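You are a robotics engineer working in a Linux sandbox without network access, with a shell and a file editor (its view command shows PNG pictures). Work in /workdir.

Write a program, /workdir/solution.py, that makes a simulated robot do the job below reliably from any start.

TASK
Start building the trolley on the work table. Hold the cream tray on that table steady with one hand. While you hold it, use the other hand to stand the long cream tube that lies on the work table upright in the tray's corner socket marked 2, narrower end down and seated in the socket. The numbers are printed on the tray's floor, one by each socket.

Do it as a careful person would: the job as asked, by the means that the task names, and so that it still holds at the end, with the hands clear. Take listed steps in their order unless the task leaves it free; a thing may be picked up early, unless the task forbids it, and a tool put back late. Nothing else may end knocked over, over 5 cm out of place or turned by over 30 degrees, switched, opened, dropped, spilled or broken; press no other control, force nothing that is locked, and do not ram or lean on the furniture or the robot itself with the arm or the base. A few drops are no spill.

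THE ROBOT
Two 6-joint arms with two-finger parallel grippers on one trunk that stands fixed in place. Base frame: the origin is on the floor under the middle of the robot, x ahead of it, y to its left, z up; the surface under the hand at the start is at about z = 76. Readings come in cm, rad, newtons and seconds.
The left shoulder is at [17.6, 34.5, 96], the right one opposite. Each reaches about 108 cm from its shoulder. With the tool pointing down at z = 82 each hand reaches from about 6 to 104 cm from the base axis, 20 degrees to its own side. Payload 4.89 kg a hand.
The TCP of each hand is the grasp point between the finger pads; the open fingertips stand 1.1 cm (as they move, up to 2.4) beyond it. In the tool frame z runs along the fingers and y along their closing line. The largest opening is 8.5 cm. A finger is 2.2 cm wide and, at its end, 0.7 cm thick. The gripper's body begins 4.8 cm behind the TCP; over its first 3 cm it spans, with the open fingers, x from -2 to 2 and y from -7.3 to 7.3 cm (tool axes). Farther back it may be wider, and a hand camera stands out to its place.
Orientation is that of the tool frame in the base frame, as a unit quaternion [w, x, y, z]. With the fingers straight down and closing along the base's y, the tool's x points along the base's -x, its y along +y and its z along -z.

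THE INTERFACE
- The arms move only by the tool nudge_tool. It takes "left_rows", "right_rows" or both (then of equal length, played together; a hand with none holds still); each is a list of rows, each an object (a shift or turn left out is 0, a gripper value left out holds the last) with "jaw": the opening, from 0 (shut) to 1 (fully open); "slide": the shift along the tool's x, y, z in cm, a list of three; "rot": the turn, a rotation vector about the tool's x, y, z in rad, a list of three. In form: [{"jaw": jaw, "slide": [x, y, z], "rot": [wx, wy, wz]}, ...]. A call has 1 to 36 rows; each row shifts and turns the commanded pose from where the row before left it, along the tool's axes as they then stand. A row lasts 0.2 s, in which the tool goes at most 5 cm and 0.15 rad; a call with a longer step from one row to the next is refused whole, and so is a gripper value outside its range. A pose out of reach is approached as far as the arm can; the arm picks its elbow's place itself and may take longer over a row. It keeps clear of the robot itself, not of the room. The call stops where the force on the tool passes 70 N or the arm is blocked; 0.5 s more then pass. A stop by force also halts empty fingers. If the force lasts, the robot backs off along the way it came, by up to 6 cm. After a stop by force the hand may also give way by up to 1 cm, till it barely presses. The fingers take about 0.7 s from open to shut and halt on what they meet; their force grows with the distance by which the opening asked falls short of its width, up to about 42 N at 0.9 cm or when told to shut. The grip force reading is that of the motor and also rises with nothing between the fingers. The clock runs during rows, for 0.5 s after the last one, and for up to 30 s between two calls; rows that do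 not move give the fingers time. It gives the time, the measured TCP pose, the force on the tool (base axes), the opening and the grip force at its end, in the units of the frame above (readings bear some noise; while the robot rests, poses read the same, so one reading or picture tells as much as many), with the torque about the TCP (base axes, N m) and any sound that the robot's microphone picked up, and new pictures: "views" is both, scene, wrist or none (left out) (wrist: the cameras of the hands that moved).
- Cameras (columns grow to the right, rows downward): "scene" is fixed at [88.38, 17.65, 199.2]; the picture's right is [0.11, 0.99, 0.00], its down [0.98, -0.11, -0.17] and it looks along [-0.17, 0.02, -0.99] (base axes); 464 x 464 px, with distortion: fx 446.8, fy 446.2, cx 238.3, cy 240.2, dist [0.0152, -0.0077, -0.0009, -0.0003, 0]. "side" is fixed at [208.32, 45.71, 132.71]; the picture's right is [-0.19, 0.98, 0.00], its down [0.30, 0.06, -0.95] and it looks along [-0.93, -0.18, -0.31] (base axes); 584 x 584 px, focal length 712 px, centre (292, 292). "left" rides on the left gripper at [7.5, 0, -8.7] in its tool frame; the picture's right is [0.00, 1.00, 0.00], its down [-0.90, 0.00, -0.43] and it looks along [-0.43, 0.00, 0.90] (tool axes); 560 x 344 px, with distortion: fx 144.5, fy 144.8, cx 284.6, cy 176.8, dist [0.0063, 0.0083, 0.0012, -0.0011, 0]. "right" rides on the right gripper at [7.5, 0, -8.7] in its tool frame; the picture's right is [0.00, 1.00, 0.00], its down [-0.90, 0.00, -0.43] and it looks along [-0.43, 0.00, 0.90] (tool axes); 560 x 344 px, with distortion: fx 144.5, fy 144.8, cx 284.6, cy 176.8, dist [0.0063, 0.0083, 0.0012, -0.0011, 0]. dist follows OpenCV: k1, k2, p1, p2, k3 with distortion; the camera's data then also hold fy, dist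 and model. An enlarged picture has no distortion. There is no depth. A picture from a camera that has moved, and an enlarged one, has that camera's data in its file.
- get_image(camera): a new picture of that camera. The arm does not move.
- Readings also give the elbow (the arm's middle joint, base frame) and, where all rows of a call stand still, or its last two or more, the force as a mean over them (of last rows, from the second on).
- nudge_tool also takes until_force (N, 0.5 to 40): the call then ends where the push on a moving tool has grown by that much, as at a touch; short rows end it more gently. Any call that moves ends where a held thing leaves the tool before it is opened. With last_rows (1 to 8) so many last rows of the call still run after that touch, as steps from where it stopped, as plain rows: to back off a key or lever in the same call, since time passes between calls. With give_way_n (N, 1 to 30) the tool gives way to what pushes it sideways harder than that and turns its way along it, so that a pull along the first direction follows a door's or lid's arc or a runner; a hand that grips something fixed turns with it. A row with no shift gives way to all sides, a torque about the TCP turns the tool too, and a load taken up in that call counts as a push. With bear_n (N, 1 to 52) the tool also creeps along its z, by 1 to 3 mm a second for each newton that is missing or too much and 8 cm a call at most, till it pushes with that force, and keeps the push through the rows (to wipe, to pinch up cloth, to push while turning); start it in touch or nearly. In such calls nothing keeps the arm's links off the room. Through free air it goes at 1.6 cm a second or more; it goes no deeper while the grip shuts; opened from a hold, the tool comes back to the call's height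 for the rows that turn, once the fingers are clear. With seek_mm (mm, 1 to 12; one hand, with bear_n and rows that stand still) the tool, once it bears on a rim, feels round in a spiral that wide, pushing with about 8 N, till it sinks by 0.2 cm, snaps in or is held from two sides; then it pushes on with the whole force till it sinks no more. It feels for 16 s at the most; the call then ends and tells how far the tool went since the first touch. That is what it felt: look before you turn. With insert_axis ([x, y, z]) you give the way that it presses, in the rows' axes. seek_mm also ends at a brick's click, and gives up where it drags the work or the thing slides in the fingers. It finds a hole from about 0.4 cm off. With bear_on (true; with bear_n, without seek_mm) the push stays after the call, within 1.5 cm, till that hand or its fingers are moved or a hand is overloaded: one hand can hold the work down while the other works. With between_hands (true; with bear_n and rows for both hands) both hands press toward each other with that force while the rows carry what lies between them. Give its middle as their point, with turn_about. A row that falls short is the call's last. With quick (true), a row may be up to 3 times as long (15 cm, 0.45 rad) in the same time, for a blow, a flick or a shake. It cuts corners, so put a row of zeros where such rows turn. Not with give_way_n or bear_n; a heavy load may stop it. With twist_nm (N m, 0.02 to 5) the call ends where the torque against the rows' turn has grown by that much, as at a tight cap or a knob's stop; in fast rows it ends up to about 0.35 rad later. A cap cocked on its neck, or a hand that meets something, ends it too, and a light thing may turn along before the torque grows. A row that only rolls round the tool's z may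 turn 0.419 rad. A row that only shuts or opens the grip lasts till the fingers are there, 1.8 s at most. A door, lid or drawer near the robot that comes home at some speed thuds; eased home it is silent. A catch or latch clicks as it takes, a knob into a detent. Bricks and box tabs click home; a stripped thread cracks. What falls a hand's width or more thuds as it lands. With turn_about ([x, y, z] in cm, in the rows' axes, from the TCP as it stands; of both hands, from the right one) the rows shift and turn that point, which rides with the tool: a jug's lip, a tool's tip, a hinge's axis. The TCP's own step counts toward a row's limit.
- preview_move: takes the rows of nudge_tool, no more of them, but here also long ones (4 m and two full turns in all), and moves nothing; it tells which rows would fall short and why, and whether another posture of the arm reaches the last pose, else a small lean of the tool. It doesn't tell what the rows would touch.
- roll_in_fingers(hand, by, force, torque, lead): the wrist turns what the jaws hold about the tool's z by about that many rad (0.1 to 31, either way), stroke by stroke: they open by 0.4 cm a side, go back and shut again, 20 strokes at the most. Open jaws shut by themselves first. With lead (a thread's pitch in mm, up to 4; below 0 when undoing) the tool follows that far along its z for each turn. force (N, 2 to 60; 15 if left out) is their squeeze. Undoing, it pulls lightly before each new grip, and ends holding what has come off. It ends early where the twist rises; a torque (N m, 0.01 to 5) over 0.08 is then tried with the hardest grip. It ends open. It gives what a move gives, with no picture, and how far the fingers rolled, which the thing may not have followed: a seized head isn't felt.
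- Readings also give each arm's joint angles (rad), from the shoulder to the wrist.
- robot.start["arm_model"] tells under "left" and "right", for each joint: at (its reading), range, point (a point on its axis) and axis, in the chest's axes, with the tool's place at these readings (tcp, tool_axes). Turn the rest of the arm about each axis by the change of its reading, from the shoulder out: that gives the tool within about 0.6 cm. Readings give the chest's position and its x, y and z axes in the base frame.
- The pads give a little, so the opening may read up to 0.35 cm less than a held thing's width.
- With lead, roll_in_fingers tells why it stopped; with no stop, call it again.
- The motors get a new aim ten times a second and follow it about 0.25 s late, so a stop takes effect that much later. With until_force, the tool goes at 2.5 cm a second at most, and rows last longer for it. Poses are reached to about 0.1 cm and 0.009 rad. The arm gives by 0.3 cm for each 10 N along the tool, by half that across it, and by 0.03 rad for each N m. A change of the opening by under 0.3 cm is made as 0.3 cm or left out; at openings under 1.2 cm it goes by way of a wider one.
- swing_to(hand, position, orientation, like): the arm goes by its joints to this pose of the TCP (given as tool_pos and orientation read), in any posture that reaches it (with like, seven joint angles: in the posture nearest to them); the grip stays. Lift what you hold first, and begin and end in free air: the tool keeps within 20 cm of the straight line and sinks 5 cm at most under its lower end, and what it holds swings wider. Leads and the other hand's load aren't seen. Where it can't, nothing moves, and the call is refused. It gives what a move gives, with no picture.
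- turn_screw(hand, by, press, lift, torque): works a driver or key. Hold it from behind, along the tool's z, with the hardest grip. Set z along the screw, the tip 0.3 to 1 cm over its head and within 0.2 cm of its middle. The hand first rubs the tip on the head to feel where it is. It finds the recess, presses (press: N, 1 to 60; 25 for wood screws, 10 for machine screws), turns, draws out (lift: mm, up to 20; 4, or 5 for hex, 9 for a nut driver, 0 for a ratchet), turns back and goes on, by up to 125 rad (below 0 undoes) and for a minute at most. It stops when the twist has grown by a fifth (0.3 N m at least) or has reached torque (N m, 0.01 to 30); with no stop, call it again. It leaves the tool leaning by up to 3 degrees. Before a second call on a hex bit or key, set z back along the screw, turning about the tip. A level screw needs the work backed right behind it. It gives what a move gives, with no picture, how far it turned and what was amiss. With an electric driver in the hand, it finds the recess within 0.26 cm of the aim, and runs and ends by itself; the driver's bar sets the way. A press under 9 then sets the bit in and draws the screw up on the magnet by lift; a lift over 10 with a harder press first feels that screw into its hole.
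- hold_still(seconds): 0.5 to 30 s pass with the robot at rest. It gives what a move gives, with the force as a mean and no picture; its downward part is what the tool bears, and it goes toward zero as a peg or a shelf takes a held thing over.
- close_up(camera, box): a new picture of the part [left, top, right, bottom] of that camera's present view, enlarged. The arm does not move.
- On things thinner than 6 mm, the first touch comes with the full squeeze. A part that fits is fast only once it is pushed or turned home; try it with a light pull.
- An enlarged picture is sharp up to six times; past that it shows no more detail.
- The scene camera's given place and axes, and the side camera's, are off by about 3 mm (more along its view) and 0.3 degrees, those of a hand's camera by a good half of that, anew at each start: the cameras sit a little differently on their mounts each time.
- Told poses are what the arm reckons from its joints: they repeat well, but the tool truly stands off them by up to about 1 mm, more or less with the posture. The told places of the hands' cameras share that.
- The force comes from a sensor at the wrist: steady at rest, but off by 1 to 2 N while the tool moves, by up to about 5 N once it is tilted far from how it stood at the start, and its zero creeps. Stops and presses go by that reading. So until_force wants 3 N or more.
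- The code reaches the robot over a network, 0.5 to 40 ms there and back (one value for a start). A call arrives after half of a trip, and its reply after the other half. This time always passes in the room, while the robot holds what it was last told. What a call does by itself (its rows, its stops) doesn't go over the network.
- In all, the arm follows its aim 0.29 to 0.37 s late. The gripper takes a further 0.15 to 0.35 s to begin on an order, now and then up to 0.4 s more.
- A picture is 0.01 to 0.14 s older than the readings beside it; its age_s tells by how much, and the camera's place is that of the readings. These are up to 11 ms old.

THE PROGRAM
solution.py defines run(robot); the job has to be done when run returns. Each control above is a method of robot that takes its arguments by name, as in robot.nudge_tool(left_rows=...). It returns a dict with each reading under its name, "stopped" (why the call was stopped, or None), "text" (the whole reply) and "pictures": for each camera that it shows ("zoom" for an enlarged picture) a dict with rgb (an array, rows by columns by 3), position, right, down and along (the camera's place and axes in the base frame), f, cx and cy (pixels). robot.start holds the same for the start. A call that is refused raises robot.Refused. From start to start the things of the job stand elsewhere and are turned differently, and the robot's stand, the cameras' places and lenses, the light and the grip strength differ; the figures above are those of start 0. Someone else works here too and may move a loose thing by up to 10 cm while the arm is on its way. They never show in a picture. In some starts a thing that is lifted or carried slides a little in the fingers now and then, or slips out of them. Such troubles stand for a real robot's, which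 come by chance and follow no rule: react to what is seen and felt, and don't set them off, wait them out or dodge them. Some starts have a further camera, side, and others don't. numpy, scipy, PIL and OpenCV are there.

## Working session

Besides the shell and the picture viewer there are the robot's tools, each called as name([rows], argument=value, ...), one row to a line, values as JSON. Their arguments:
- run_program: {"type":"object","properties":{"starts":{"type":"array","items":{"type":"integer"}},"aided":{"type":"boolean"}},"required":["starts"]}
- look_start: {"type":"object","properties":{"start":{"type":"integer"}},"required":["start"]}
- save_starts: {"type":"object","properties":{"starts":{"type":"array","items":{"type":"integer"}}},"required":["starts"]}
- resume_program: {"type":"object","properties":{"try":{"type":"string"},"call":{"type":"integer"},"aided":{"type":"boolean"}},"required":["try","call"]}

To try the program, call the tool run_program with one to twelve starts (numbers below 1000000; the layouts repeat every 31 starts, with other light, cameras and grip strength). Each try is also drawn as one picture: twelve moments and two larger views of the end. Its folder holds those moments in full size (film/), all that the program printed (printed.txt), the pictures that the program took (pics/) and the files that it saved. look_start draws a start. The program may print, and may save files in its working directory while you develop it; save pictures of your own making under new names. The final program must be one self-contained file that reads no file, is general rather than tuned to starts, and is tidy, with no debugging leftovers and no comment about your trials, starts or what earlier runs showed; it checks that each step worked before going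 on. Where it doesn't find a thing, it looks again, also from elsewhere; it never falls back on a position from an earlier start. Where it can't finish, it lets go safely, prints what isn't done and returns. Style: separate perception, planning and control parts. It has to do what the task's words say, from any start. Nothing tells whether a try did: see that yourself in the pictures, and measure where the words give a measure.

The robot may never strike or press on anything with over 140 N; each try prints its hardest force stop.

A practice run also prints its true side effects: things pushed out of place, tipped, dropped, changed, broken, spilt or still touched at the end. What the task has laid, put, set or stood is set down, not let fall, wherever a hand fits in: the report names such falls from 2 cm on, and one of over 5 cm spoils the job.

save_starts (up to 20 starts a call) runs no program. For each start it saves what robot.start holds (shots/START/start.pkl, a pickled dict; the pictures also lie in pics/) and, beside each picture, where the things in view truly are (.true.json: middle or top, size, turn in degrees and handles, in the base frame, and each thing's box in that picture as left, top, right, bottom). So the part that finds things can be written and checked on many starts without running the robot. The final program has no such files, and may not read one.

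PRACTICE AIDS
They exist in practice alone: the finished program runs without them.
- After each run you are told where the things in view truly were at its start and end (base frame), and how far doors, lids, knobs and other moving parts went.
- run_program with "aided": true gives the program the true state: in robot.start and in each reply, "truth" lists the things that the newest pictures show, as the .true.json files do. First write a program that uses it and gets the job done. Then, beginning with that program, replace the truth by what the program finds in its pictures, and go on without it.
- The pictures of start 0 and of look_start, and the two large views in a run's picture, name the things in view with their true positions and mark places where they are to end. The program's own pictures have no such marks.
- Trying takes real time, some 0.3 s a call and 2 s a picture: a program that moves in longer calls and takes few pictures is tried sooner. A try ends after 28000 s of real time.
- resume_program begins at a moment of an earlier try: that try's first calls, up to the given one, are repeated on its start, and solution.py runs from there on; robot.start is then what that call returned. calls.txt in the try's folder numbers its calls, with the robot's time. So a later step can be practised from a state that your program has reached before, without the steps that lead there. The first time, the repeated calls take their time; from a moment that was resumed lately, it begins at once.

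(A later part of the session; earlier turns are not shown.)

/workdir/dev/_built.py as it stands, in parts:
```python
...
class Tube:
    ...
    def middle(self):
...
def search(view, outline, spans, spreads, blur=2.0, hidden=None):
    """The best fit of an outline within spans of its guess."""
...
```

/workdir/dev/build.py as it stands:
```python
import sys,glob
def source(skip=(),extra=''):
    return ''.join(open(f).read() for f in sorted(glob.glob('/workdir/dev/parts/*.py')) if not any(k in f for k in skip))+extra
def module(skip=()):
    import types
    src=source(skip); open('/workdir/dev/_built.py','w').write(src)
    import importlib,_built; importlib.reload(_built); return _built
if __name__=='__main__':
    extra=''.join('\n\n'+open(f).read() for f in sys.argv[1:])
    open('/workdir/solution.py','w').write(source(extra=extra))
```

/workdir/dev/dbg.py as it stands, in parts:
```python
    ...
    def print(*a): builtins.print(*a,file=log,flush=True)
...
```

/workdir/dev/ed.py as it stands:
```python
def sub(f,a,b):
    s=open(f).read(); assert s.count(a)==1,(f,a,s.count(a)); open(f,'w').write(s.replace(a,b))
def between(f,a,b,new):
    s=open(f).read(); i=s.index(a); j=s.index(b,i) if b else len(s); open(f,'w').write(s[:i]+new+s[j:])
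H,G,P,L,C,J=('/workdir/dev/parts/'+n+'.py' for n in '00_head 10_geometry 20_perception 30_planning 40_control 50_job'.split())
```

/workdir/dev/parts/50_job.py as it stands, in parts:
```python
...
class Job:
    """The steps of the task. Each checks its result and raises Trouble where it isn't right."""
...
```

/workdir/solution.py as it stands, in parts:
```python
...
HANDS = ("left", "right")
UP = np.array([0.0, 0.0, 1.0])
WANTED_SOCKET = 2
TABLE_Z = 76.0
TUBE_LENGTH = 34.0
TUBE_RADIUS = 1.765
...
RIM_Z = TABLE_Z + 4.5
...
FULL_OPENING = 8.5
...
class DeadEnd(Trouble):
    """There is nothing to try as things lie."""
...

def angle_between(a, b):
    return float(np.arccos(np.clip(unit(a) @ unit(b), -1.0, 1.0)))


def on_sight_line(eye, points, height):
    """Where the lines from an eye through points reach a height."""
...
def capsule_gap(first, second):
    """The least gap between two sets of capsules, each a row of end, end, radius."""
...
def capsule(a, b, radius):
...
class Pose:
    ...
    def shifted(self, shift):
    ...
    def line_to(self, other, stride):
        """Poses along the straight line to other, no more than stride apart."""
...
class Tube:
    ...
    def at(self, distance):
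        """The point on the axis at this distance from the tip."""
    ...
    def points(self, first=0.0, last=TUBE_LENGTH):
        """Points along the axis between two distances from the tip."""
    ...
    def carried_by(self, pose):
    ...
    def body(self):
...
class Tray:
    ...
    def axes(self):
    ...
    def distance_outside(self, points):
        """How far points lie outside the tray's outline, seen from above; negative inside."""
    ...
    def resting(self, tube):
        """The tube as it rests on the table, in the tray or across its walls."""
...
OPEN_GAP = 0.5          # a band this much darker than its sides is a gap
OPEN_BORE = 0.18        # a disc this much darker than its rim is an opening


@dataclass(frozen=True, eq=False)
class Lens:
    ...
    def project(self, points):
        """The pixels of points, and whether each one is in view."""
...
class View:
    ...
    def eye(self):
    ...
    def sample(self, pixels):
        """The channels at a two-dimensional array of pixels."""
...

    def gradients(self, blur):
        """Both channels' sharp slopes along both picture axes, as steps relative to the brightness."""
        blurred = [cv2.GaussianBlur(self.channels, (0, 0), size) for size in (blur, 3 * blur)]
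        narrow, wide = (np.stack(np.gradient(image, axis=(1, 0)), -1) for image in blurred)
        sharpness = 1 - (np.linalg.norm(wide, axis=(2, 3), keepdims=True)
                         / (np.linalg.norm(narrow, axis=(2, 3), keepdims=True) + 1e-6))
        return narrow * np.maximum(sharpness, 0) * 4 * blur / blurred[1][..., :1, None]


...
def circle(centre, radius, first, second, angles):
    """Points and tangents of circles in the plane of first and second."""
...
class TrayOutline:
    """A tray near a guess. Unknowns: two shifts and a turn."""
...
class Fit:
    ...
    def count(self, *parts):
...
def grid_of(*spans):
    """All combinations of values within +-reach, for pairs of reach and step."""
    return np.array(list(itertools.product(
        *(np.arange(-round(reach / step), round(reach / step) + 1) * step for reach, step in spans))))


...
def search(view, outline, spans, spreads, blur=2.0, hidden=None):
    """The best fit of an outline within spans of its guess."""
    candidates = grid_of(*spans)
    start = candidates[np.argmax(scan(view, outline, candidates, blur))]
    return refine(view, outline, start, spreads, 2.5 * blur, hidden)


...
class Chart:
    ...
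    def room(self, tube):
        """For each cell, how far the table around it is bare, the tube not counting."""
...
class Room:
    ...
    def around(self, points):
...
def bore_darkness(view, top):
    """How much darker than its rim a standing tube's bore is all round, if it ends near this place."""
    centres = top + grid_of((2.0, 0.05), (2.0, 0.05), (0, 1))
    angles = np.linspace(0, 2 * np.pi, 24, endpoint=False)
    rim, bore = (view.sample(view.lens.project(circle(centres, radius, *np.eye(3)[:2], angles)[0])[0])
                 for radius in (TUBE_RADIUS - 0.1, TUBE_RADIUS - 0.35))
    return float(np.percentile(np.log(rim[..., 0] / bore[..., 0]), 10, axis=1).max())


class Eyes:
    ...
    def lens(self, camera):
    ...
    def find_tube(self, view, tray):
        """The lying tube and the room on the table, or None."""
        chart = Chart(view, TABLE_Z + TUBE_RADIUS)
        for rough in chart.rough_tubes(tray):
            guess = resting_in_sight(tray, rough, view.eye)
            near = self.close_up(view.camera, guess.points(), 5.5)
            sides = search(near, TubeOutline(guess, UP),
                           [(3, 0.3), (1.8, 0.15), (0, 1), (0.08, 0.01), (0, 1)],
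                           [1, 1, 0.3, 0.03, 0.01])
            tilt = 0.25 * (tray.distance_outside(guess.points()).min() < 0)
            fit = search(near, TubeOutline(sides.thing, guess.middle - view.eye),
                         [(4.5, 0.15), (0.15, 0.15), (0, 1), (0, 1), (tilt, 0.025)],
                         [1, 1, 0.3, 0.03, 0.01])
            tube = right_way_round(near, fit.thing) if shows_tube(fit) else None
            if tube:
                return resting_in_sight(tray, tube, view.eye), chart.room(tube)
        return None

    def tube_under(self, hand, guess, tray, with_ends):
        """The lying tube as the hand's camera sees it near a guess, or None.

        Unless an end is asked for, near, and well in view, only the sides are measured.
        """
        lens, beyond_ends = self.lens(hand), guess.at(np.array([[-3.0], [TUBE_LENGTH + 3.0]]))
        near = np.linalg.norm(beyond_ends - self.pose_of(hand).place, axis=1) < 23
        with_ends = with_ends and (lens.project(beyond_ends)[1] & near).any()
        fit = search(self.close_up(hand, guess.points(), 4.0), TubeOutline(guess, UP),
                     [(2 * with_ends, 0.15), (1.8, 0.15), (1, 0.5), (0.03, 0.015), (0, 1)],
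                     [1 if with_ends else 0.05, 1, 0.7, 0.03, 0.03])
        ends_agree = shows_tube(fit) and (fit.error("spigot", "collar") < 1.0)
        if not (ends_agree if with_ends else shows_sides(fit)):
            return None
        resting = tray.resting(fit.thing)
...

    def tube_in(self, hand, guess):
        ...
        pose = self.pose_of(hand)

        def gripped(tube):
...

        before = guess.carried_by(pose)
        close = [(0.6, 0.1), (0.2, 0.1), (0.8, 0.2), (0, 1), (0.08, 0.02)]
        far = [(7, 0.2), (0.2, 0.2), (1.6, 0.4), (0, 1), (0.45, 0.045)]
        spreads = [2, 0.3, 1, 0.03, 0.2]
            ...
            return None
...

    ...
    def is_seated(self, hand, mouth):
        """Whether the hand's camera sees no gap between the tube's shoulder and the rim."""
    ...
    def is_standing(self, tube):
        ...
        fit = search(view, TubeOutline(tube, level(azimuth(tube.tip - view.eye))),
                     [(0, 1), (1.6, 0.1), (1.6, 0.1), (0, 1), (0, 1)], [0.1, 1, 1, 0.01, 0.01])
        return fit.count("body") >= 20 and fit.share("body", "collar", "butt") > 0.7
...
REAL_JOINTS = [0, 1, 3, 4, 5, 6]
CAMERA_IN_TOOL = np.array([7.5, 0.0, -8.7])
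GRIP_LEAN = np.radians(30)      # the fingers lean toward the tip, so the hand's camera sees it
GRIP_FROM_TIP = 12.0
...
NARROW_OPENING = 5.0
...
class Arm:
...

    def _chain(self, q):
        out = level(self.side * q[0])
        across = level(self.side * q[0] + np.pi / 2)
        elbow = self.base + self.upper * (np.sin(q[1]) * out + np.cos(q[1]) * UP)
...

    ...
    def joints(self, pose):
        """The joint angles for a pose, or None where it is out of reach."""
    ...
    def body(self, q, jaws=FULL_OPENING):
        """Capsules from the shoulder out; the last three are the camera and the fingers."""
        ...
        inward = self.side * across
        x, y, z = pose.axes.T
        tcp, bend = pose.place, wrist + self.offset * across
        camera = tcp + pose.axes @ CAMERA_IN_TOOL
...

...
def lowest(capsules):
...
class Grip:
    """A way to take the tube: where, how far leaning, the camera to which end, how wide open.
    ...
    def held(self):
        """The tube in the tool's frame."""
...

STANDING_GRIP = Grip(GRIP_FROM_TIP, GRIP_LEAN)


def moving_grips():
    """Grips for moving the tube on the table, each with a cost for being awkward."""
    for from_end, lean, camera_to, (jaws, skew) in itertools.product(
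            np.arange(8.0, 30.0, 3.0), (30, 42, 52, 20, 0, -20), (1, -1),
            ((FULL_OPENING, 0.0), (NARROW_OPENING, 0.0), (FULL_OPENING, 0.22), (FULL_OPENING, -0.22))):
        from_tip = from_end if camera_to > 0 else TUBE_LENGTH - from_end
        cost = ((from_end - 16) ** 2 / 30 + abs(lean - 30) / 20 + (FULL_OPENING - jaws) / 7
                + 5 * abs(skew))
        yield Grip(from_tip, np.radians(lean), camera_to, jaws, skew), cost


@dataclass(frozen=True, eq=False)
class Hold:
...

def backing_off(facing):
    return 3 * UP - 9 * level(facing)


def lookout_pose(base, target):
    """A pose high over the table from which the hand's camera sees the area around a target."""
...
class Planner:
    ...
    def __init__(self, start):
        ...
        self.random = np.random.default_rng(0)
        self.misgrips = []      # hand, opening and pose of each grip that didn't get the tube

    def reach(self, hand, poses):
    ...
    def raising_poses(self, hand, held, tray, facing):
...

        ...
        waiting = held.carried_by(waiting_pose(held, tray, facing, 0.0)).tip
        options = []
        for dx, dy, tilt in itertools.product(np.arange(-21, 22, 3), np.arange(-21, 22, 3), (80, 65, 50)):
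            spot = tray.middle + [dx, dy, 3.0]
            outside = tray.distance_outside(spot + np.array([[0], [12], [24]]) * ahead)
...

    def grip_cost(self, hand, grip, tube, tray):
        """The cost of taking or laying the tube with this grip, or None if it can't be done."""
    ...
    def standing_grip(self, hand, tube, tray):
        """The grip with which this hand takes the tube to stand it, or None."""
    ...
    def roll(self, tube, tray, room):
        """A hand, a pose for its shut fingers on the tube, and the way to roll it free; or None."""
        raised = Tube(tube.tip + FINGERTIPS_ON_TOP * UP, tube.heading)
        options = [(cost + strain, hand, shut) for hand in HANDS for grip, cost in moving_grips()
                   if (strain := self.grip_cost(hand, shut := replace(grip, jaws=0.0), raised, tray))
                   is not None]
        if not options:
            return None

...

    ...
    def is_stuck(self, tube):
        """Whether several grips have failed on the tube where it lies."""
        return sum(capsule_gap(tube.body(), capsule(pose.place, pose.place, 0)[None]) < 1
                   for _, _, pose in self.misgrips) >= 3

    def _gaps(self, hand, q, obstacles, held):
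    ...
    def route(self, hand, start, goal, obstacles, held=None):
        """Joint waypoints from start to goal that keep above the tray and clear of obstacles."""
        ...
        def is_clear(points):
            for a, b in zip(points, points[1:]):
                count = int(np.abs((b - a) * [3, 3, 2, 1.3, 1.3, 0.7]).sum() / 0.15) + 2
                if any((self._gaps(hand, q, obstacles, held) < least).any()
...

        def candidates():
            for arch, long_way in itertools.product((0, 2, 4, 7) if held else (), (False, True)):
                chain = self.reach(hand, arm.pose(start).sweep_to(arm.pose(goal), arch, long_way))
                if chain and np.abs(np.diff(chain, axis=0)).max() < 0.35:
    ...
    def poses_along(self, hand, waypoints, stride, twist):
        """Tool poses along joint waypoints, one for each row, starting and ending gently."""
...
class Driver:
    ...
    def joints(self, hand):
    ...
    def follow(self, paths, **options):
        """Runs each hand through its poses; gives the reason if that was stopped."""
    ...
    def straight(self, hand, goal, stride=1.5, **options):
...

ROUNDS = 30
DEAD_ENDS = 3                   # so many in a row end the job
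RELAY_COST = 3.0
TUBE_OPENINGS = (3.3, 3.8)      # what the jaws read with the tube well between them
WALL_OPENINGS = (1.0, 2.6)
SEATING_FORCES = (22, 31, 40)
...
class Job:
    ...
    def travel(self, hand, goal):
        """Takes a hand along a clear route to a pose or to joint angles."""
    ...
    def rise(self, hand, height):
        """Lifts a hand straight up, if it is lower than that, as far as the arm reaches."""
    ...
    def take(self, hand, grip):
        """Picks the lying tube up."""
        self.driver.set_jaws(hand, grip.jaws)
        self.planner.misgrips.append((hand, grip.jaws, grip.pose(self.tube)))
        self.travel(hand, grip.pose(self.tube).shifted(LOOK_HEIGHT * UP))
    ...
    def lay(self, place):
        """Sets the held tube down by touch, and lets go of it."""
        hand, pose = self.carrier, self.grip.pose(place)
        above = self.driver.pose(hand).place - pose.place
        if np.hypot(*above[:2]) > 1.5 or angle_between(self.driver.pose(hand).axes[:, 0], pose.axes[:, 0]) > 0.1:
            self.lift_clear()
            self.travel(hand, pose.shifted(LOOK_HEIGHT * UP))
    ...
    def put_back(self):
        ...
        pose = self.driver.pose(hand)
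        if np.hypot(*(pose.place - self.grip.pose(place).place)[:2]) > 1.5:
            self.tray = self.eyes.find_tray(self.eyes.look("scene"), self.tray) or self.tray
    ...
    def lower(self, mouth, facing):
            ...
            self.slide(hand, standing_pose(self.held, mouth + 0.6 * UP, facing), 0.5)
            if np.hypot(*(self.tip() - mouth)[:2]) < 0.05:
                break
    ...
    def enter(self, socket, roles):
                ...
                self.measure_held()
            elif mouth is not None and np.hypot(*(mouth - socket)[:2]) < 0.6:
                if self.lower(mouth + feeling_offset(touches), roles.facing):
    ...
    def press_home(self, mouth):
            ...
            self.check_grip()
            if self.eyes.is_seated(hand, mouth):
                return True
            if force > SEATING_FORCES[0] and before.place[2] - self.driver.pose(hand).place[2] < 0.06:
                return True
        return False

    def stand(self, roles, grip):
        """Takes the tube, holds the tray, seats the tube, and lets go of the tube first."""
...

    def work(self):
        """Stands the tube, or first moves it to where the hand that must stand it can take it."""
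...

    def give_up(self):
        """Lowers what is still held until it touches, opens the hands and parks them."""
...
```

```bash
cd /workdir/dev; python - <<'E'
import glob,re,numpy as np
for f in sorted(glob.glob('/workdir/runs/02[0-5]_*/log.txt')):
    L=open(f).read().split('\n'); prev=None
    for i,l in enumerate(L):
        m=re.search(r'\| t=\S+ (\w+) n=(\d+) \[([^\]]*)\]',l)
        if not m: continue
        p=np.array(eval(m[3]))
        r=re.search(r'row (\d+).*the held',l)
        if r and int(m[2])>7:
            nxt=next((x for x in L[i:] if 'find_tube ->' in x),'')
            t=re.search(r'Tube\(\[([^\]]*)\],\[([^\]]*)\]',nxt)
            tr=next((x for x in L[i:] if 'find_tray ->' in x),'')
            if t:
                tip,h=(np.array(x.split(),float) for x in t.groups()); mid=tip-17*h
                d=p-mid; d-= (d@h)*h
                s=f'mid {mid.round(0)} side {np.hypot(*d[:2]):.0f}'
            else: s='LOST'
            print(f.split('/')[3],m[1],f'{r[1]}/{m[2]}',p.round(0),'from',prev.round(0),s,tr.split('>')[-1][:22])
        prev=p
E
```

```text
020_start104 right 8/23 [81. -7. 92.] from [ 79. -18.  88.] mid [ 87. -10.  78.] side 0  Tray([90.58 40.66],13
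020_start104 right 11/23 [77.  0. 94.] from [ 72. -12.  88.] mid [84. -2. 78.] side 1  Tray([90.58 40.66],13
020_start107 left 10/23 [60.  2. 93.] from [ 43. -13.  88.] LOST  Tray([65.55 18.49],76
020_start109 right 6/21 [ 55. -11.  91.] from [ 46. -17.  88.] mid [ 55. -17.  78.] side 5  Tray([72.52 26.52],14
020_start111 left 10/36 [96. 28. 95.] from [101.  40.  97.] LOST  Tray([84.76 23.92],10
021_start115 left 16/21 [77. 25. 87.] from [61. -7. 88.] mid [80. 18. 81.] side 6  Tray([88.47 33.9 ],14
021_start122 right 7/17 [ 51. -25.  85.] from [ 51. -25.  88.] mid [ 52. -25.  78.] side 0  Tray([76.02  5.24],89
022_start124 left 6/16 [73.  8. 89.] from [63. -3. 88.] mid [76.  5. 78.] side 1  Tray([92.98 37.19],17
022_start124 left 14/15 [88. 30. 90.] from [58. 10. 88.] mid [95. 30. 79.] side 5  Tray([93.05 37.46],17
022_start124 left 8/16 [78. 21. 88.] from [95. 30. 89.] mid [81. 22. 82.] side 3  Tray([93.06 37.46],17
022_start130 left 5/15 [69. 12. 87.] from [63.  3. 88.] mid [71.  5. 78.] side 3  Tray([79.26 36.58],41
022_start132 right 9/17 [ 70. -14.  88.] from [ 72. -13.  88.] mid [ 73. -14.  78.] side 0  Tray([79.9 39.9],122.
022_start132 left 18/18 [73. 45. 96.] from [79. 48. 87.] mid [85. 50. 81.] side 2  Tray([79.9 39.9],122.
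023_start145 left 18/19 [75. 13. 87.] from [ 49. -26.  88.] mid [76. 11. 79.] side 3  Tray([73.71 10.67],76
023_start145 left 9/18 [74. 17. 95.] from [77. 16. 87.] mid [81. 15. 79.] side 0  Tray([73.71 10.67],76
024_start20 right 19/20 [78. 14. 94.] from [75. -2. 88.] mid [83. 14. 81.] side 3  Tray([88.64 32.12],14
024_start20 left 10/13 [80. -8. 89.] from [83. 14. 91.] LOST  Tray([88.62 32.12],14
024_start20 right 21/23 [ 72. -18.  88.] from [78. 12. 94.] mid [ 73. -21.  78.] side 1  Tray([88.52 32.2 ],14
024_start28 right 10/17 [75.  6. 91.] from [67. -5. 88.] LOST  Tray([90.24 29.91],12
025_start151 right 5/20 [ 80. -10.  89.] from [ 80. -15.  88.] mid [ 86. -13.  78.] side 0  Tray([90.57 30.16],24
025_start151 left 18/22 [77. 34. 88.] from [65.  1. 88.] mid [82. 29. 81.] side 6  Tray([90.58 30.16],24
025_start153 left 20/20 [78. 14. 89.] from [ 41. -22.  88.] mid [82. 15. 79.] side 1  Tray([75.11  5.46],88
```

```bash
cd /workdir/dev; python build.py; python -m pyflakes ../solution.py 2>&1 | head; awk 'length>100 {print FILENAME":"FNR": "length}' parts/*.py | wc -l; python - <<'E'
import ast,re,collections
src=open('/workdir/solution.py').read()
t=ast.parse(src)
names=[]
for n in ast.walk(t):
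    if isinstance(n,(ast.FunctionDef,ast.ClassDef)): names.append(n.name)
    if isinstance(n,ast.Assign):
        for x in ast.walk(n.targets[0]):
            if isinstance(x,ast.Name) and isinstance(x.ctx,ast.Store): names.append(x.id)
            if isinstance(x,ast.Attribute) and isinstance(x.ctx,ast.Store): names.append(x.attr)
for n in sorted(set(names)):
    if len(re.findall(r'\b'+n+r'\b',src))<2: print('unused',n)
for fn in ast.walk(t):
    if isinstance(fn,ast.FunctionDef):
        loads={x.id for x in ast.walk(fn) if isinstance(x,ast.Name) and isinstance(x.ctx,ast.Load)}
        st={x.id for x in ast.walk(fn) if isinstance(x,ast.Name) and isinstance(x.ctx,ast.Store)}|{a.arg for a in fn.args.args}
        u=st-loads-{'_','self'}
        if u: print(fn.name,u)
        if not ast.get_docstring(fn) and fn.end_lineno-fn.lineno>5: print('nodoc',fn.name,fn.end_lineno-fn.lineno)
E
awk 'length>100 {print FILENAME":"FNR": "$0}' parts/*.py
```

```text
python3.13: No module named pyflakes
33
unused __matmul__
nodoc of 6
nodoc edges 17
nodoc edges 14
edges {'eye'}
nodoc __init__ 14
nodoc __init__ 14
nodoc _chain 14
body {'x'}
nodoc __init__ 7
nodoc is_clear 6
nodoc candidates 12
parts/20_perception.py:82:         """Both channels' sharp slopes along both picture axes, as steps relative to the brightness."""
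parts/20_perception.py:238:         *(np.arange(-round(reach / step), round(reach / step) + 1) * step for reach, step in spans))))
parts/20_perception.py:262:     narrow, wide = (np.linalg.norm(ndimage.gaussian_filter1d(profile, blur, axis=1, order=1), axis=-1)
parts/20_perception.py:265:     peaks = ((steps >= np.roll(steps, 1, 1)) & (steps > np.roll(steps, -1, 1)) & (abs(offsets) <= reach)
parts/20_perception.py:460:         tip, butt = (on_sight_line(eye, seen.at(end), resting.at(end)[2]) for end in (0, TUBE_LENGTH))
parts/20_perception.py:498:     unrolled = cv2.GaussianBlur(np.log(view.sample(view.lens.project(points)[0])[..., 0]), (0, 0), 1)
parts/20_perception.py:504:     """How much darker than its rim a standing tube's bore is all round, if it ends near this place."""
parts/20_perception.py:507:     rim, bore = (view.sample(view.lens.project(circle(centres, radius, *np.eye(3)[:2], angles)[0])[0])
parts/20_perception.py:537:         """The tray with its wanted corner, or None. A known tray that hasn't moved isn't read anew."""
parts/20_perception.py:543:         fit = search(view, TrayOutline(rough), [(1.2, 0.2), (1.2, 0.2), (0.035, 0.007)], [1, 1, 0.03])
parts/20_perception.py:616:             swung = search(view, gripped(before), [(0, 1), (0.2, 0.1), (0, 1), (0, 1), (0.4, 0.004)],
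parts/20_perception.py:649:         """Whether the fixed camera sees this upright tube: its open upper end, or else its sides."""
parts/30_planning.py:108:         ends = tcp + (1.8 - 1.2 * (jaws / FULL_OPENING) ** 3) * z     # the fingers lengthen as they shut
parts/30_planning.py:175:             ((FULL_OPENING, 0.0), (NARROW_OPENING, 0.0), (FULL_OPENING, 0.22), (FULL_OPENING, -0.22))):
parts/30_planning.py:224:     """Where to aim beside the mouth's middle after so many touches on its rim: a widening spiral."""
parts/30_planning.py:247:             space = min(room.around(laid.points()).min(), tray.distance_outside(laid.points()).min())
parts/30_planning.py:249:                 yield laid, (0.025 * np.hypot(dx, dy) + 0.15 * angle_between(laid.heading, near.heading)
parts/30_planning.py:342:         for dx, dy, tilt in itertools.product(np.arange(-21, 22, 3), np.arange(-21, 22, 3), (80, 65, 50)):
parts/30_planning.py:368:         if any((hand, grip.jaws) == misgrip[:2] and np.linalg.norm(misgrip[2].place - pose.place) < 2
parts/30_planning.py:413:                    if (strain := self.grip_cost(hand, shut := replace(grip, jaws=0.0), raised, tray))
parts/30_planning.py:476:                 detours = self.random.normal(0, spread, (len(shares), 6)) * [1, 0.6, 0.8, 0.6, 0.4, 0.6]
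parts/30_planning.py:477:                 yield [start, *np.clip(start + (goal - start) * shares + detours, *arm.limits.T), goal]
parts/30_planning.py:495:         return [arm.pose(q) for q in np.transpose([np.interp(times, rows, joint) for joint in postures.T])]
parts/50_job.py:43:         waypoints = self.planner.route(hand, driver.joints(hand), posture, np.vstack(obstacles), held)
parts/50_job.py:99:                 self.travel(hand, lookout_pose(self.planner.arms[hand].base, middle + [shift, 0, 0]))
parts/50_job.py:181:             self.driver.follow({hand: [pressing, *pressing.line_to(pressing.shifted(2.8 * direction), 0.3)]})
parts/50_job.py:188:         self.rise(self.carrier, pose.place[2] + RIM_Z + 3 - lowest(self.held.carried_by(pose).body()))
parts/50_job.py:194:         if np.hypot(*above[:2]) > 1.5 or angle_between(self.driver.pose(hand).axes[:, 0], pose.axes[:, 0]) > 0.1:
parts/50_job.py:203:         """Lays the held tube where it was taken from if the hand is still there, or on bare table."""
parts/50_job.py:264:         """A tip that rests on the rim is at the rim's height: moves it there along the sight line."""
parts/50_job.py:301:             if force > SEATING_FORCES[0] and before.place[2] - self.driver.pose(hand).place[2] < 0.06:
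parts/50_job.py:352:             self.driver.straight(self.carrier, pose.shifted((TABLE_Z + 2 - pose.place[2]) * UP), 0.5,
parts/50_job.py:379:     print(f"Not done: {missing}." if missing else f"The tube stands seated in socket {WANTED_SOCKET}.")
```

```bash
cd /workdir/dev; cp -r parts parts_025; python - <<'E'
from ed import *
# ---------------- perception
sub(P,'''"""Both channels' sharp slopes along both picture axes, as steps relative to the brightness."""''','''"""Both channels' sharp slopes along both picture axes, relative to the brightness."""''')
sub(P,'''    return np.array(list(itertools.product(
        *(np.arange(-round(reach / step), round(reach / step) + 1) * step for reach, step in spans))))
''','''    values = [step * np.arange(-round(reach / step), round(reach / step) + 1)
              for reach, step in spans]
    return np.array(list(itertools.product(*values)))
''')
sub(P,'''    narrow, wide = (np.linalg.norm(ndimage.gaussian_filter1d(profile, blur, axis=1, order=1), axis=-1)
                    for blur in (2.0, 6.0))
''','''    slopes = [ndimage.gaussian_filter1d(profile, blur, axis=1, order=1) for blur in (2.0, 6.0)]
    narrow, wide = np.linalg.norm(slopes, axis=-1)
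''')
sub(P,'''    peaks = ((steps >= np.roll(steps, 1, 1)) & (steps > np.roll(steps, -1, 1)) & (abs(offsets) <= reach)
             & (steps > 0.3 * ndimage.maximum_filter1d(steps, 17, axis=1)))
''','''    peaks = ((steps >= np.roll(steps, 1, 1)) & (steps > np.roll(steps, -1, 1))
             & (steps > 0.3 * ndimage.maximum_filter1d(steps, 17, axis=1))
             & (abs(offsets) <= reach))
''')
sub(P,'''        tip, butt = (on_sight_line(eye, seen.at(end), resting.at(end)[2]) for end in (0, TUBE_LENGTH))
''','''        tip, butt = (on_sight_line(eye, seen.at(end), resting.at(end)[2])
                     for end in (0, TUBE_LENGTH))
''')
sub(P,'''    unrolled = cv2.GaussianBlur(np.log(view.sample(view.lens.project(points)[0])[..., 0]), (0, 0), 1)
''','''    unrolled = cv2.GaussianBlur(view.lightness_at(points), (0, 0), 1)
''')
sub(P,'''"""How much darker than its rim a standing tube's bore is all round, if it ends near this place."""''','''"""How much darker than its rim, all round, a standing tube's bore near this place is."""''')
sub(P,'''    rim, bore = (view.sample(view.lens.project(circle(centres, radius, *np.eye(3)[:2], angles)[0])[0])
                 for radius in (TUBE_RADIUS - 0.1, TUBE_RADIUS - 0.35))
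    return float(np.percentile(np.log(rim[..., 0] / bore[..., 0]), 10, axis=1).max())
''','''    rim, bore = (view.lightness_at(circle(centres, radius, *np.eye(3)[:2], angles)[0])
                 for radius in (TUBE_RADIUS - 0.1, TUBE_RADIUS - 0.35))
    return float(np.percentile(rim - bore, 10, axis=1).max())
''')
sub(P,'''    def gradients(self, blur):''','''    def lightness_at(self, points):
        """The logarithm of the brightness at a two-dimensional array of places."""
        return np.log(self.sample(self.lens.project(points)[0])[..., 0])

    def gradients(self, blur):''')
sub(P,'''"""The tray with its wanted corner, or None. A known tray that hasn't moved isn't read anew."""''','''"""The tray with its wanted corner, or None. An unmoved tray's numbers aren't read anew."""''')
sub(P,'''        fit = search(view, TrayOutline(rough), [(1.2, 0.2), (1.2, 0.2), (0.035, 0.007)], [1, 1, 0.03])
''','''        fit = search(view, TrayOutline(rough), [(1.2, 0.2), (1.2, 0.2), (0.035, 0.007)],
                     [1, 1, 0.03])
''')
sub(P,'''            swung = search(view, gripped(before), [(0, 1), (0.2, 0.1), (0, 1), (0, 1), (0.4, 0.004)],
                           [0.01, 0.3, 0.01, 0.03, 0.2])
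''','''            swings = [(0, 1), (0.2, 0.1), (0, 1), (0, 1), (0.4, 0.004)]
            swung = search(view, gripped(before), swings, [0.01, 0.3, 0.01, 0.03, 0.2])
''')
sub(P,'''"""Whether the fixed camera sees this upright tube: its open upper end, or else its sides."""''','''"""Whether the fixed camera sees this upright tube, by its open end or by its sides."""''')
s=open(P).read().replace('(0, 1), (0, 1), (0.4','FIXED, FIXED, (0.4')
import re
# name the span of an unknown that is not searched
for a,b in [("[(3, 0.3), (1.8, 0.15), (0, 1), (0.08, 0.01), (0, 1)]","[(3, 0.3), (1.8, 0.15), FIXED, (0.08, 0.01), FIXED]"),
 ("[(4.5, 0.15), (0.15, 0.15), (0, 1), (0, 1), (tilt, 0.025)]","[(4.5, 0.15), (0.15, 0.15), FIXED, FIXED, (tilt, 0.025)]"),
 ("(0.03, 0.015), (0, 1)]","(0.03, 0.015), FIXED]"),
 ("(0.8, 0.2), (0, 1), (0.08","(0.8, 0.2), FIXED, (0.08"),("(1.6, 0.4), (0, 1), (0.45","(1.6, 0.4), FIXED, (0.45"),
 ("swings = [(0, 1),","swings = [FIXED,"),("[(0, 1), (1.6, 0.1), (1.6, 0.1), (0, 1), (0, 1)]","[FIXED, (1.6, 0.1), (1.6, 0.1), FIXED, FIXED]"),
 ("(2.0, 0.05), (2.0, 0.05), (0, 1))","(2.0, 0.05), (2.0, 0.05), FIXED)"),
 ("OPEN_BORE = 0.18        # a disc this much darker than its rim is an opening\n","OPEN_BORE = 0.18        # a disc this much darker than its rim is an opening\nFIXED = (0, 1)          # the reach and step of an unknown that isn't searched for\n")]:
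    assert s.count(a)==1,a; s=s.replace(a,b)
open(P,'w').write(s.rstrip('\n')+'\n\n\n')
sub(P,'''    """The best fit of an outline within spans of its guess."""''','''    """The best fit of an outline near its guess; spans give each unknown's reach and step."""''')
# ---------------- planning
sub(L,'''        x, y, z = pose.axes.T
        tcp, bend''','''        _, y, z = pose.axes.T
        tcp, bend''')
sub(L,'''        ends = tcp + (1.8 - 1.2 * (jaws / FULL_OPENING) ** 3) * z     # the fingers lengthen as they shut
''','''        ends = tcp + (1.8 - 1.2 * (jaws / FULL_OPENING) ** 3) * z   # shut fingers reach farther
''')
sub(L,'''    def _chain(self, q):
''','''    def _chain(self, q):
        """The tool's pose, the elbow, the wrist, the elbow's axis and the wrist link's way."""
''')
sub(L,'''    for from_end, lean, camera_to, (jaws, skew) in itertools.product(
            np.arange(8.0, 30.0, 3.0), (30, 42, 52, 20, 0, -20), (1, -1),
            ((FULL_OPENING, 0.0), (NARROW_OPENING, 0.0), (FULL_OPENING, 0.22), (FULL_OPENING, -0.22))):
''','''    jaws_and_skews = ((FULL_OPENING, 0.0), (NARROW_OPENING, 0.0),
                      (FULL_OPENING, 0.22), (FULL_OPENING, -0.22))
    for from_end, lean, camera_to, (jaws, skew) in itertools.product(
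            np.arange(8.0, 30.0, 3.0), (30, 42, 52, 20, 0, -20), (1, -1), jaws_and_skews):
''')
sub(L,'''"""Where to aim beside the mouth's middle after so many touches on its rim: a widening spiral."""''','''"""Where to aim beside the mouth's middle after so many touches on its rim: on a spiral."""''')
sub(L,'''            space = min(room.around(laid.points()).min(), tray.distance_outside(laid.points()).min())
            if space >= 5:
                yield laid, (0.025 * np.hypot(dx, dy) + 0.15 * angle_between(laid.heading, near.heading)
                             + 0.03 * max(0, 12 - space) ** 2)
''','''            points = laid.points()
            space = min(room.around(points).min(), tray.distance_outside(points).min())
            if space >= 5:
                yield laid, (0.03 * max(0, 12 - space) ** 2 + 0.025 * np.hypot(dx, dy)
                             + 0.15 * angle_between(laid.heading, near.heading))
''')
sub(L,'''        options = []
        for dx, dy, tilt in itertools.product(np.arange(-21, 22, 3), np.arange(-21, 22, 3), (80, 65, 50)):
''','''        options, shifts = [], np.arange(-21, 22, 3)
        for dx, dy, tilt in itertools.product(shifts, shifts, (80, 65, 50)):
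''')
sub(L,'''        if any((hand, grip.jaws) == misgrip[:2] and np.linalg.norm(misgrip[2].place - pose.place) < 2
               and misgrip[2].axes[:, 0] @ pose.axes[:, 0] > 0.9 for misgrip in self.misgrips):
            return None
''','''        if any(misgrip.is_like(hand, grip.jaws, pose) for misgrip in self.misgrips):
            return None
''')
sub(L,'''STANDING_GRIP = Grip(GRIP_FROM_TIP, GRIP_LEAN)
''','''STANDING_GRIP = Grip(GRIP_FROM_TIP, GRIP_LEAN)


@dataclass(frozen=True, eq=False)
class Misgrip:
    """A grip that didn't get the tube, and isn't to be repeated."""
    hand: str
    jaws: float
    pose: Pose

    def is_like(self, hand, jaws, pose):
        return ((hand, jaws) == (self.hand, self.jaws)
                and np.linalg.norm(pose.place - self.pose.place) < 2
                and pose.axes[:, 0] @ self.pose.axes[:, 0] > 0.9)
''')
sub(L,'''        self.misgrips = []      # hand, opening and pose of each grip that didn't get the tube
''','''        self.misgrips = []
''')
sub(L,'''        return sum(capsule_gap(tube.body(), capsule(pose.place, pose.place, 0)[None]) < 1
                   for _, _, pose in self.misgrips) >= 3
''','''        places = [misgrip.pose.place for misgrip in self.misgrips]
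        return sum(capsule_gap(tube.body(), capsule(at, at, 0)[None]) < 1 for at in places) >= 3
''')
sub(L,'''        options = [(cost + strain, hand, shut) for hand in HANDS for grip, cost in moving_grips()
                   if (strain := self.grip_cost(hand, shut := replace(grip, jaws=0.0), raised, tray))
                   is not None]
''','''        grips = [(replace(grip, jaws=0.0), cost) for grip, cost in moving_grips()]
        options = [(cost + strain, hand, grip) for hand in HANDS for grip, cost in grips
                   if (strain := self.grip_cost(hand, grip, raised, tray)) is not None]
''')
sub(L,'''"""A hand, a pose for its shut fingers on the tube, and the way to roll it free; or None."""''','''"""A hand, how to set its shut fingers on the tube, and the way to roll it free; or None."""''')
sub(L,'''                detours = self.random.normal(0, spread, (len(shares), 6)) * [1, 0.6, 0.8, 0.6, 0.4, 0.6]
                yield [start, *np.clip(start + (goal - start) * shares + detours, *arm.limits.T), goal]
''','''                detours = self.random.normal(0, spread, (len(shares), 6)) * DETOUR_SHARES
                between = np.clip(start + (goal - start) * shares + detours, *arm.limits.T)
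                yield [start, *between, goal]
''')
sub(L,'''                count = int(np.abs((b - a) * [3, 3, 2, 1.3, 1.3, 0.7]).sum() / 0.15) + 2''','''                count = int(np.abs((b - a) * JOINT_LEVERS).sum() / 0.15) + 2''')
sub(L,'''CAMERA_IN_TOOL =''','''JOINT_LEVERS = [3, 3, 2, 1.3, 1.3, 0.7]         # how much each joint moves the links beyond it
DETOUR_SHARES = [1, 0.6, 0.8, 0.6, 0.4, 0.6]    # how much each joint takes part in a detour
CAMERA_IN_TOOL =''')
sub(L,'''        return [arm.pose(q) for q in np.transpose([np.interp(times, rows, joint) for joint in postures.T])]
''','''        joints = [np.interp(times, rows, joint) for joint in postures.T]
        return [arm.pose(q) for q in np.transpose(joints)]
''')
sub(L,'''        def candidates():
''','''        def candidates():
            """Low arches for a held tube, then straight and raised ways, then detours by chance."""
''')
sub(L,'''def backing_off(facing):
''','''def backing_off(facing):
    """The shift that takes the opened fingers away from the standing tube."""
''')
# ---------------- job
sub(J,'ROUNDS = 30\n','ROUNDS = 50\n')
sub(J,'''RELAY_COST = 3.0
''','''RELAY_COST = 3.0                # for having to move the tube before it can be stood
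''')
sub(J,'''        waypoints = self.planner.route(hand, driver.joints(hand), posture, np.vstack(obstacles), held)
        poses = self.planner.poses_along(hand, waypoints, *((3.0, 0.1) if held else (4.0, 0.12)))
''','''        route = self.planner.route(hand, driver.joints(hand), posture, np.vstack(obstacles), held)
        poses = self.planner.poses_along(hand, route, *(CARRYING_PACE if held else EMPTY_PACE))
''')
sub(J,'''TUBE_OPENINGS =''','''CARRYING_PACE = (3.0, 0.1)      # the longest shift and turn of one row
EMPTY_PACE = (4.0, 0.12)
TUBE_OPENINGS =''')
sub(J,'''            try:
                self.travel(hand, lookout_pose(self.planner.arms[hand].base, middle + [shift, 0, 0]))
''','''            lookout = lookout_pose(self.planner.arms[hand].base, middle + [shift, 0, 0])
            try:
                self.travel(hand, lookout)
''')
sub(J,'''self.planner.misgrips.append((hand, grip.jaws, grip.pose(self.tube)))''','''self.planner.misgrips.append(Misgrip(hand, grip.jaws, grip.pose(self.tube)))''')
sub(J,'''        """Picks the lying tube up."""''','''        """Picks the lying tube up. The grip counts as a misgrip until the jaws have the tube."""''')
sub(J,'''            self.driver.follow({hand: [pressing, *pressing.line_to(pressing.shifted(2.8 * direction), 0.3)]})
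''','''            stroke = pressing.line_to(pressing.shifted(2.8 * direction), 0.3)
            self.driver.follow({hand: [pressing, *stroke]})
''')
sub(J,'''        self.rise(self.carrier, pose.place[2] + RIM_Z + 3 - lowest(self.held.carried_by(pose).body()))
''','''        hanging = pose.place[2] - lowest(self.held.carried_by(pose).body())
        self.rise(self.carrier, RIM_Z + 3 + hanging)
''')
sub(J,'''        above = self.driver.pose(hand).place - pose.place
        if np.hypot(*above[:2]) > 1.5 or angle_between(self.driver.pose(hand).axes[:, 0], pose.axes[:, 0]) > 0.1:
''','''        now = self.driver.pose(hand)
        if level_distance(now.place, pose.place) > 1.5 or now.axes[:, 0] @ pose.axes[:, 0] < 0.995:
''')
sub(J,'''"""Lays the held tube where it was taken from if the hand is still there, or on bare table."""''','''"""Lays the held tube where it lay if the hand is still there, or else on bare table."""''')
sub(J,'''np.hypot(*(pose.place - self.grip.pose(place).place)[:2]) > 1.5''','''level_distance(pose.place, self.grip.pose(place).place) > 1.5''')
sub(J,'''np.hypot(*(self.tip() - mouth)[:2]) < 0.05''','''level_distance(self.tip(), mouth) < 0.05''')
sub(J,'''np.hypot(*(mouth - socket)[:2]) < 0.6''','''level_distance(mouth, socket) < 0.6''')
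sub(G,'''def angle_between(a, b):''','''def level_distance(a, b):
    """How far apart two places are, seen from above."""
    return float(np.hypot(*(a - b)[:2]))


def angle_between(a, b):''')
sub(J,'''"""A tip that rests on the rim is at the rim's height: moves it there along the sight line."""''','''"""A tip that rests on the rim is at its height: moves it there along the sight line."""''')
sub(J,'''            if self.eyes.is_seated(hand, mouth):
                return True
            if force > SEATING_FORCES[0] and before.place[2] - self.driver.pose(hand).place[2] < 0.06:
                return True
''','''            sunk = before.place[2] - self.driver.pose(hand).place[2]
            if self.eyes.is_seated(hand, mouth) or (force > SEATING_FORCES[0] and sunk < 0.06):
                return True
''')
sub(J,'''            self.driver.straight(self.carrier, pose.shifted((TABLE_Z + 2 - pose.place[2]) * UP), 0.5,
                                 until_force=5)
''','''            lowered = pose.shifted((TABLE_Z + 2 - pose.place[2]) * UP)
            self.driver.straight(self.carrier, lowered, 0.5, until_force=5)
''')
sub(J,'''    print(f"Not done: {missing}." if missing else f"The tube stands seated in socket {WANTED_SOCKET}.")
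''','''    if missing:
        print(f"Not done: {missing}.")
    else:
        print(f"The tube stands seated in socket {WANTED_SOCKET}.")
''')
between(J,'''    def work(self):''','''    def give_up(self):''','''    def ways(self):
        """The hands' possible roles, best first, each with its grip if it can take the tube now."""
        options = []
        for hand in HANDS:
            roles = self.planner.roles(self.tray, hand)
            if roles:
                grip = self.planner.standing_grip(hand, self.tube, self.tray)
                options.append((roles.cost + (0 if grip else RELAY_COST), roles, grip))
        if not options:
            raise DeadEnd("the arms can't reach both the socket and a wall of the tray")
        return [option[1:] for option in sorted(options, key=by_cost)]

    def work(self):
        """Stands the tube, or first moves it to where the hand that must stand it can take it."""
        if not self.planner.is_stuck(self.tube):
            for roles, grip in self.ways():
                if grip:
                    return self.stand(roles, grip)
                relay = self.planner.relay(self.tube, self.tray, self.room, roles.stander)
                if relay:
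                    hand, grip, place = relay
                    self.take(hand, grip)
                    return self.lay(place)
        roll = self.planner.roll(self.tube, self.tray, self.room)
        if roll is None:
            raise DeadEnd("neither hand can reach the tube")
        return self.roll(*roll)

''')
for f in (H,G,P,L,C,J):
    s=open(f).read().strip('\n'); open(f,'w').write(s+('\n' if f==J else '\n\n\n'))
E
python build.py; awk 'length>100 {print FILENAME":"FNR": "$0}' parts/*.py; grep -n -B3 "^# ====" ../solution.py | grep -v "^--" | head -50; python -c "
import ast;ast.parse(open('/workdir/solution.py').read())"; wc -l ../solution.py
```

```text
40-    """There is nothing to try as things lie."""
41-
42-
43:# ======================================================================================
44-# Geometry
45:# ======================================================================================
242-                        + [capsule(boss, boss, 2.7) for boss in self.corners - 2 * UP])
243-
244-
245:# ======================================================================================
246-# Perception
247:# ======================================================================================
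907-        return fit.count("body") >= 20 and fit.share("body", "collar", "butt") > 0.7
908-
909-
910:# ======================================================================================
911-# Planning
912:# ======================================================================================
1425-        return [arm.pose(q) for q in np.transpose(joints)]
1426-
1427-
1428:# ======================================================================================
1429-# Control
1430:# ======================================================================================
1483-        self.readings = self.robot.hold_still(seconds=seconds)
1484-
1485-
1486:# ======================================================================================
1487-# The job
1488:# ======================================================================================
1875 ../solution.py
```

```bash
cd /workdir/dev; cat > exp8.py <<'E'
def _stage():
    g=Job.survey; st={}
    def survey(self):
        g(self); st.setdefault('k',int(abs(self.tray.middle[0])*10)%2); print('STAGE',st['k'])
    Job.survey=survey
    def enter(self,*a): raise DeadEnd('staged')
    Job.enter=enter
    p=Job.put_back
    def put_back(self):
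        if st['k']: raise DeadEnd('staged put_back')
        p(self)
    Job.put_back=put_back
_stage()
E
python build.py dbg.py exp8.py
```

```text
(no output)
```

run_program(starts=[5,9,13,23], aided=true)

```text
start 5: the program ran to its end; ended at 73 s after 34 calls; force stops 0; side effects: tray bottom was pushed out of place; picture: runs/026_start5/film.png
truly, at the start (base frame, cm): base tray middle [75.4, 25.1, 78.3], turned -2.0 degrees; trolley post middle [60.2, -20.1, 77.7], turned -124.0 degrees; base tray socket number 2 top [91.2, -0.4, 78.5], turned -2.0 degrees
truly, at the end (base frame, cm): base tray middle [77.0, 16.5, 78.3], turned -7.0 degrees; trolley post middle [108.3, -26.3, 77.8], turned -52.0 degrees; base tray socket number 2 top [90.2, -10.4, 78.5], turned -7.0 degrees
STAGE 1
Not done: the tube isn't seen standing in the socket.

start 9: the program ran to its end; ended at 74 s after 34 calls; force stops 0; side effects: none; picture: runs/026_start9/film.png
truly, at the start (base frame, cm): base tray middle [102.5, 20.8, 78.3], turned -113.0 degrees; trolley post middle [75.2, -20.1, 77.7], turned -124.0 degrees; base tray socket number 2 top [73.0, 15.5, 78.5], turned -113.0 degrees
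truly, at the end (base frame, cm): base tray middle [102.4, 20.8, 78.3], turned -113.0 degrees; trolley post middle [93.1, 22.2, 78.9], turned -78.0 degrees; base tray socket number 2 top [72.9, 15.5, 78.5], turned -113.0 degrees
STAGE 1
Not done: the tube isn't seen standing in the socket.

start 13: the program ran to its end; ended at 57 s after 28 calls; force stops 0; side effects: none; picture: runs/026_start13/film.png
truly, at the start (base frame, cm): base tray middle [74.5, 30.5, 78.3], turned -159.0 degrees; trolley post middle [70.2, -15.1, 77.7], turned -124.0 degrees; base tray socket number 2 top [50.3, 48.1, 78.5], turned -159.0 degrees
truly, at the end (base frame, cm): base tray middle [74.1, 30.4, 78.3], turned -159.0 degrees; trolley post middle [70.0, 42.3, 80.5], turned -85.0 degrees; base tray socket number 2 top [49.6, 47.7, 78.5], turned -159.0 degrees
STAGE 1
Not done: the tube isn't seen standing in the socket.

start 23: the program ran to its end; ended at 61 s after 31 calls; force stops 0; side effects: none; picture: runs/026_start23/film.png
truly, at the start (base frame, cm): base tray middle [84.4, 26.1, 78.3], turned 3.0 degrees; trolley post middle [75.2, -20.1, 77.7], turned -124.0 degrees; base tray socket number 2 top [102.0, 1.9, 78.5], turned 3.0 degrees
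truly, at the end (base frame, cm): base tray middle [84.4, 26.1, 78.3], turned 3.0 degrees; trolley post middle [84.5, -17.9, 77.7], turned -67.0 degrees; base tray socket number 2 top [102.0, 1.9, 78.5], turned 3.0 degrees
STAGE 1
STAGE 1
Not done: the tube isn't seen standing in the socket.
```

```bash
cd /workdir/dev; grep -v "refine\|# pic" ../runs/026_start5/log.txt | tail -42 | cut -c1-160
```

```text
  take right Grip(12.0,30,1,8.5)
    | t=12.5 right n=3 [41.34, -61.95, 107.88] F=[0.3, -0.8, 0.2] w=8.51 g=0.1 
    | t=16.4 right n=16 [56.59, -17.68, 87.71] F=[-0.7, -1.8, -1.0] w=8.51 g=0.1 
    tube_under -> Tube([ 46.22 -10.44  77.76],[-0.827  0.562  0.   ])
    | t=20.1 right n=11 [56.2, -17.2, 82.26] F=[0.3, -1.4, -0.9] w=8.51 g=0.0 
    tube_under -> Tube([ 46.2  -10.47  77.76],[-0.827  0.562  0.   ])
    | t=22.9 right n=7 [56.13, -17.19, 78.71] F=[-0.7, -1.0, -0.2] w=8.51 g=0.1 
    tube_under -> Tube([ 46.19 -10.51  77.76],[-0.827  0.562  0.   ])
    | t=25.8 right n=3 [56.13, -17.19, 78.72] F=[0.0, -0.9, 0.3] w=3.44 g=23.7 
    | t=27.9 right n=7 [56.09, -17.19, 87.74] F=[0.0, -2.1, -1.1] w=3.44 g=23.2 
  measure_held 
    tube_in -> Tube([9.69 0.13 7.09],[0.864 0.006 0.503])
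  | t=31.9 right n=14 [70.84, 8.65, 91.62] F=[-0.2, -2.1, -0.5] w=3.44 g=23.8 
  | t=35.5 right n=14 [65.87, 6.19, 95.46] F=[-0.3, -3.1, -0.8] w=3.44 g=23.6 
  | t=38.0 right n=9 [85.82, 6.45, 96.03] F=[-1.7, -2.8, -1.2] w=3.44 g=23.6 
  measure_held 
    tube_in -> Tube([9.71 0.01 7.1 ],[0.865 0.004 0.502])
  hold_tray Roles(right,26,0.43)
    | t=40.4 left n=3 [41.36, 61.99, 107.88] F=[-0.3, -0.6, 0.2] w=5.04 g=0.1 
    | t=43.3 left n=11 [59.42, 44.44, 88.73] F=[-0.3, -0.2, 0.4] w=5.04 g=0.0 
    tray_under -> Tray([75.39 24.84],178.2,s=[91.11 -0.66])
    | t=46.3 left n=11 [58.75, 44.37, 83.39] F=[-0.8, -0.8, 0.2] w=5.04 g=0.1 
    | t=48.6 left n=8 [58.73, 44.36, 79.78] F=[-0.7, -0.4, 0.3] w=5.04 g=0.2 
    | t=50.5 left n=3 [58.74, 44.36, 79.79] F=[-0.2, -0.2, 0.7] w=1.81 g=23.6 
  hold_tray -> Tray([75.39 24.84],178.2,s=[91.11 -0.66])
Trouble: staged.
withdraw 
  | t=51.8 right n=3 [85.8, 6.47, 96.03] F=[-1.5, -2.6, -1.6] w=3.44 g=23.5 
  | t=53.7 left n=3 [58.74, 44.35, 79.79] F=[-0.3, -0.5, 0.5] w=5.0 g=0.0 
  | t=55.7 left n=6 [58.73, 44.39, 87.45] F=[0.2, -1.2, -0.6] w=5.0 g=0.1 
  | t=58.6 left n=11 [41.46, 62.03, 107.92] F=[0.2, -0.5, -0.5] w=5.0 g=0.1 
Trouble: staged put_back.
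withdraw 
  | t=59.9 right n=3 [85.8, 6.46, 96.03] F=[-1.6, -2.5, -0.7] w=3.44 g=23.5 
Trouble: staged put_back.
withdraw 
  | t=61.2 right n=3 [85.8, 6.46, 96.03] F=[-1.8, -2.5, -0.8] w=3.44 g=23.5 
| t=65.2 right n=36 [85.73, 6.51, 89.11] F=[-0.3, -2.1, 0.1] w=3.44 g=23.4 stopped in row 17 (right hand): the forc
| t=66.9 right n=3 [85.73, 6.51, 89.1] F=[-0.8, -2.4, -1.0] w=5.07 g=0.1 
withdraw 
  | t=73.2 right n=28 [41.23, -61.76, 108.3] F=[0.3, -2.6, -0.3] w=5.04 g=0.1 
Not done: the tube isn't seen standing in the socket.
```

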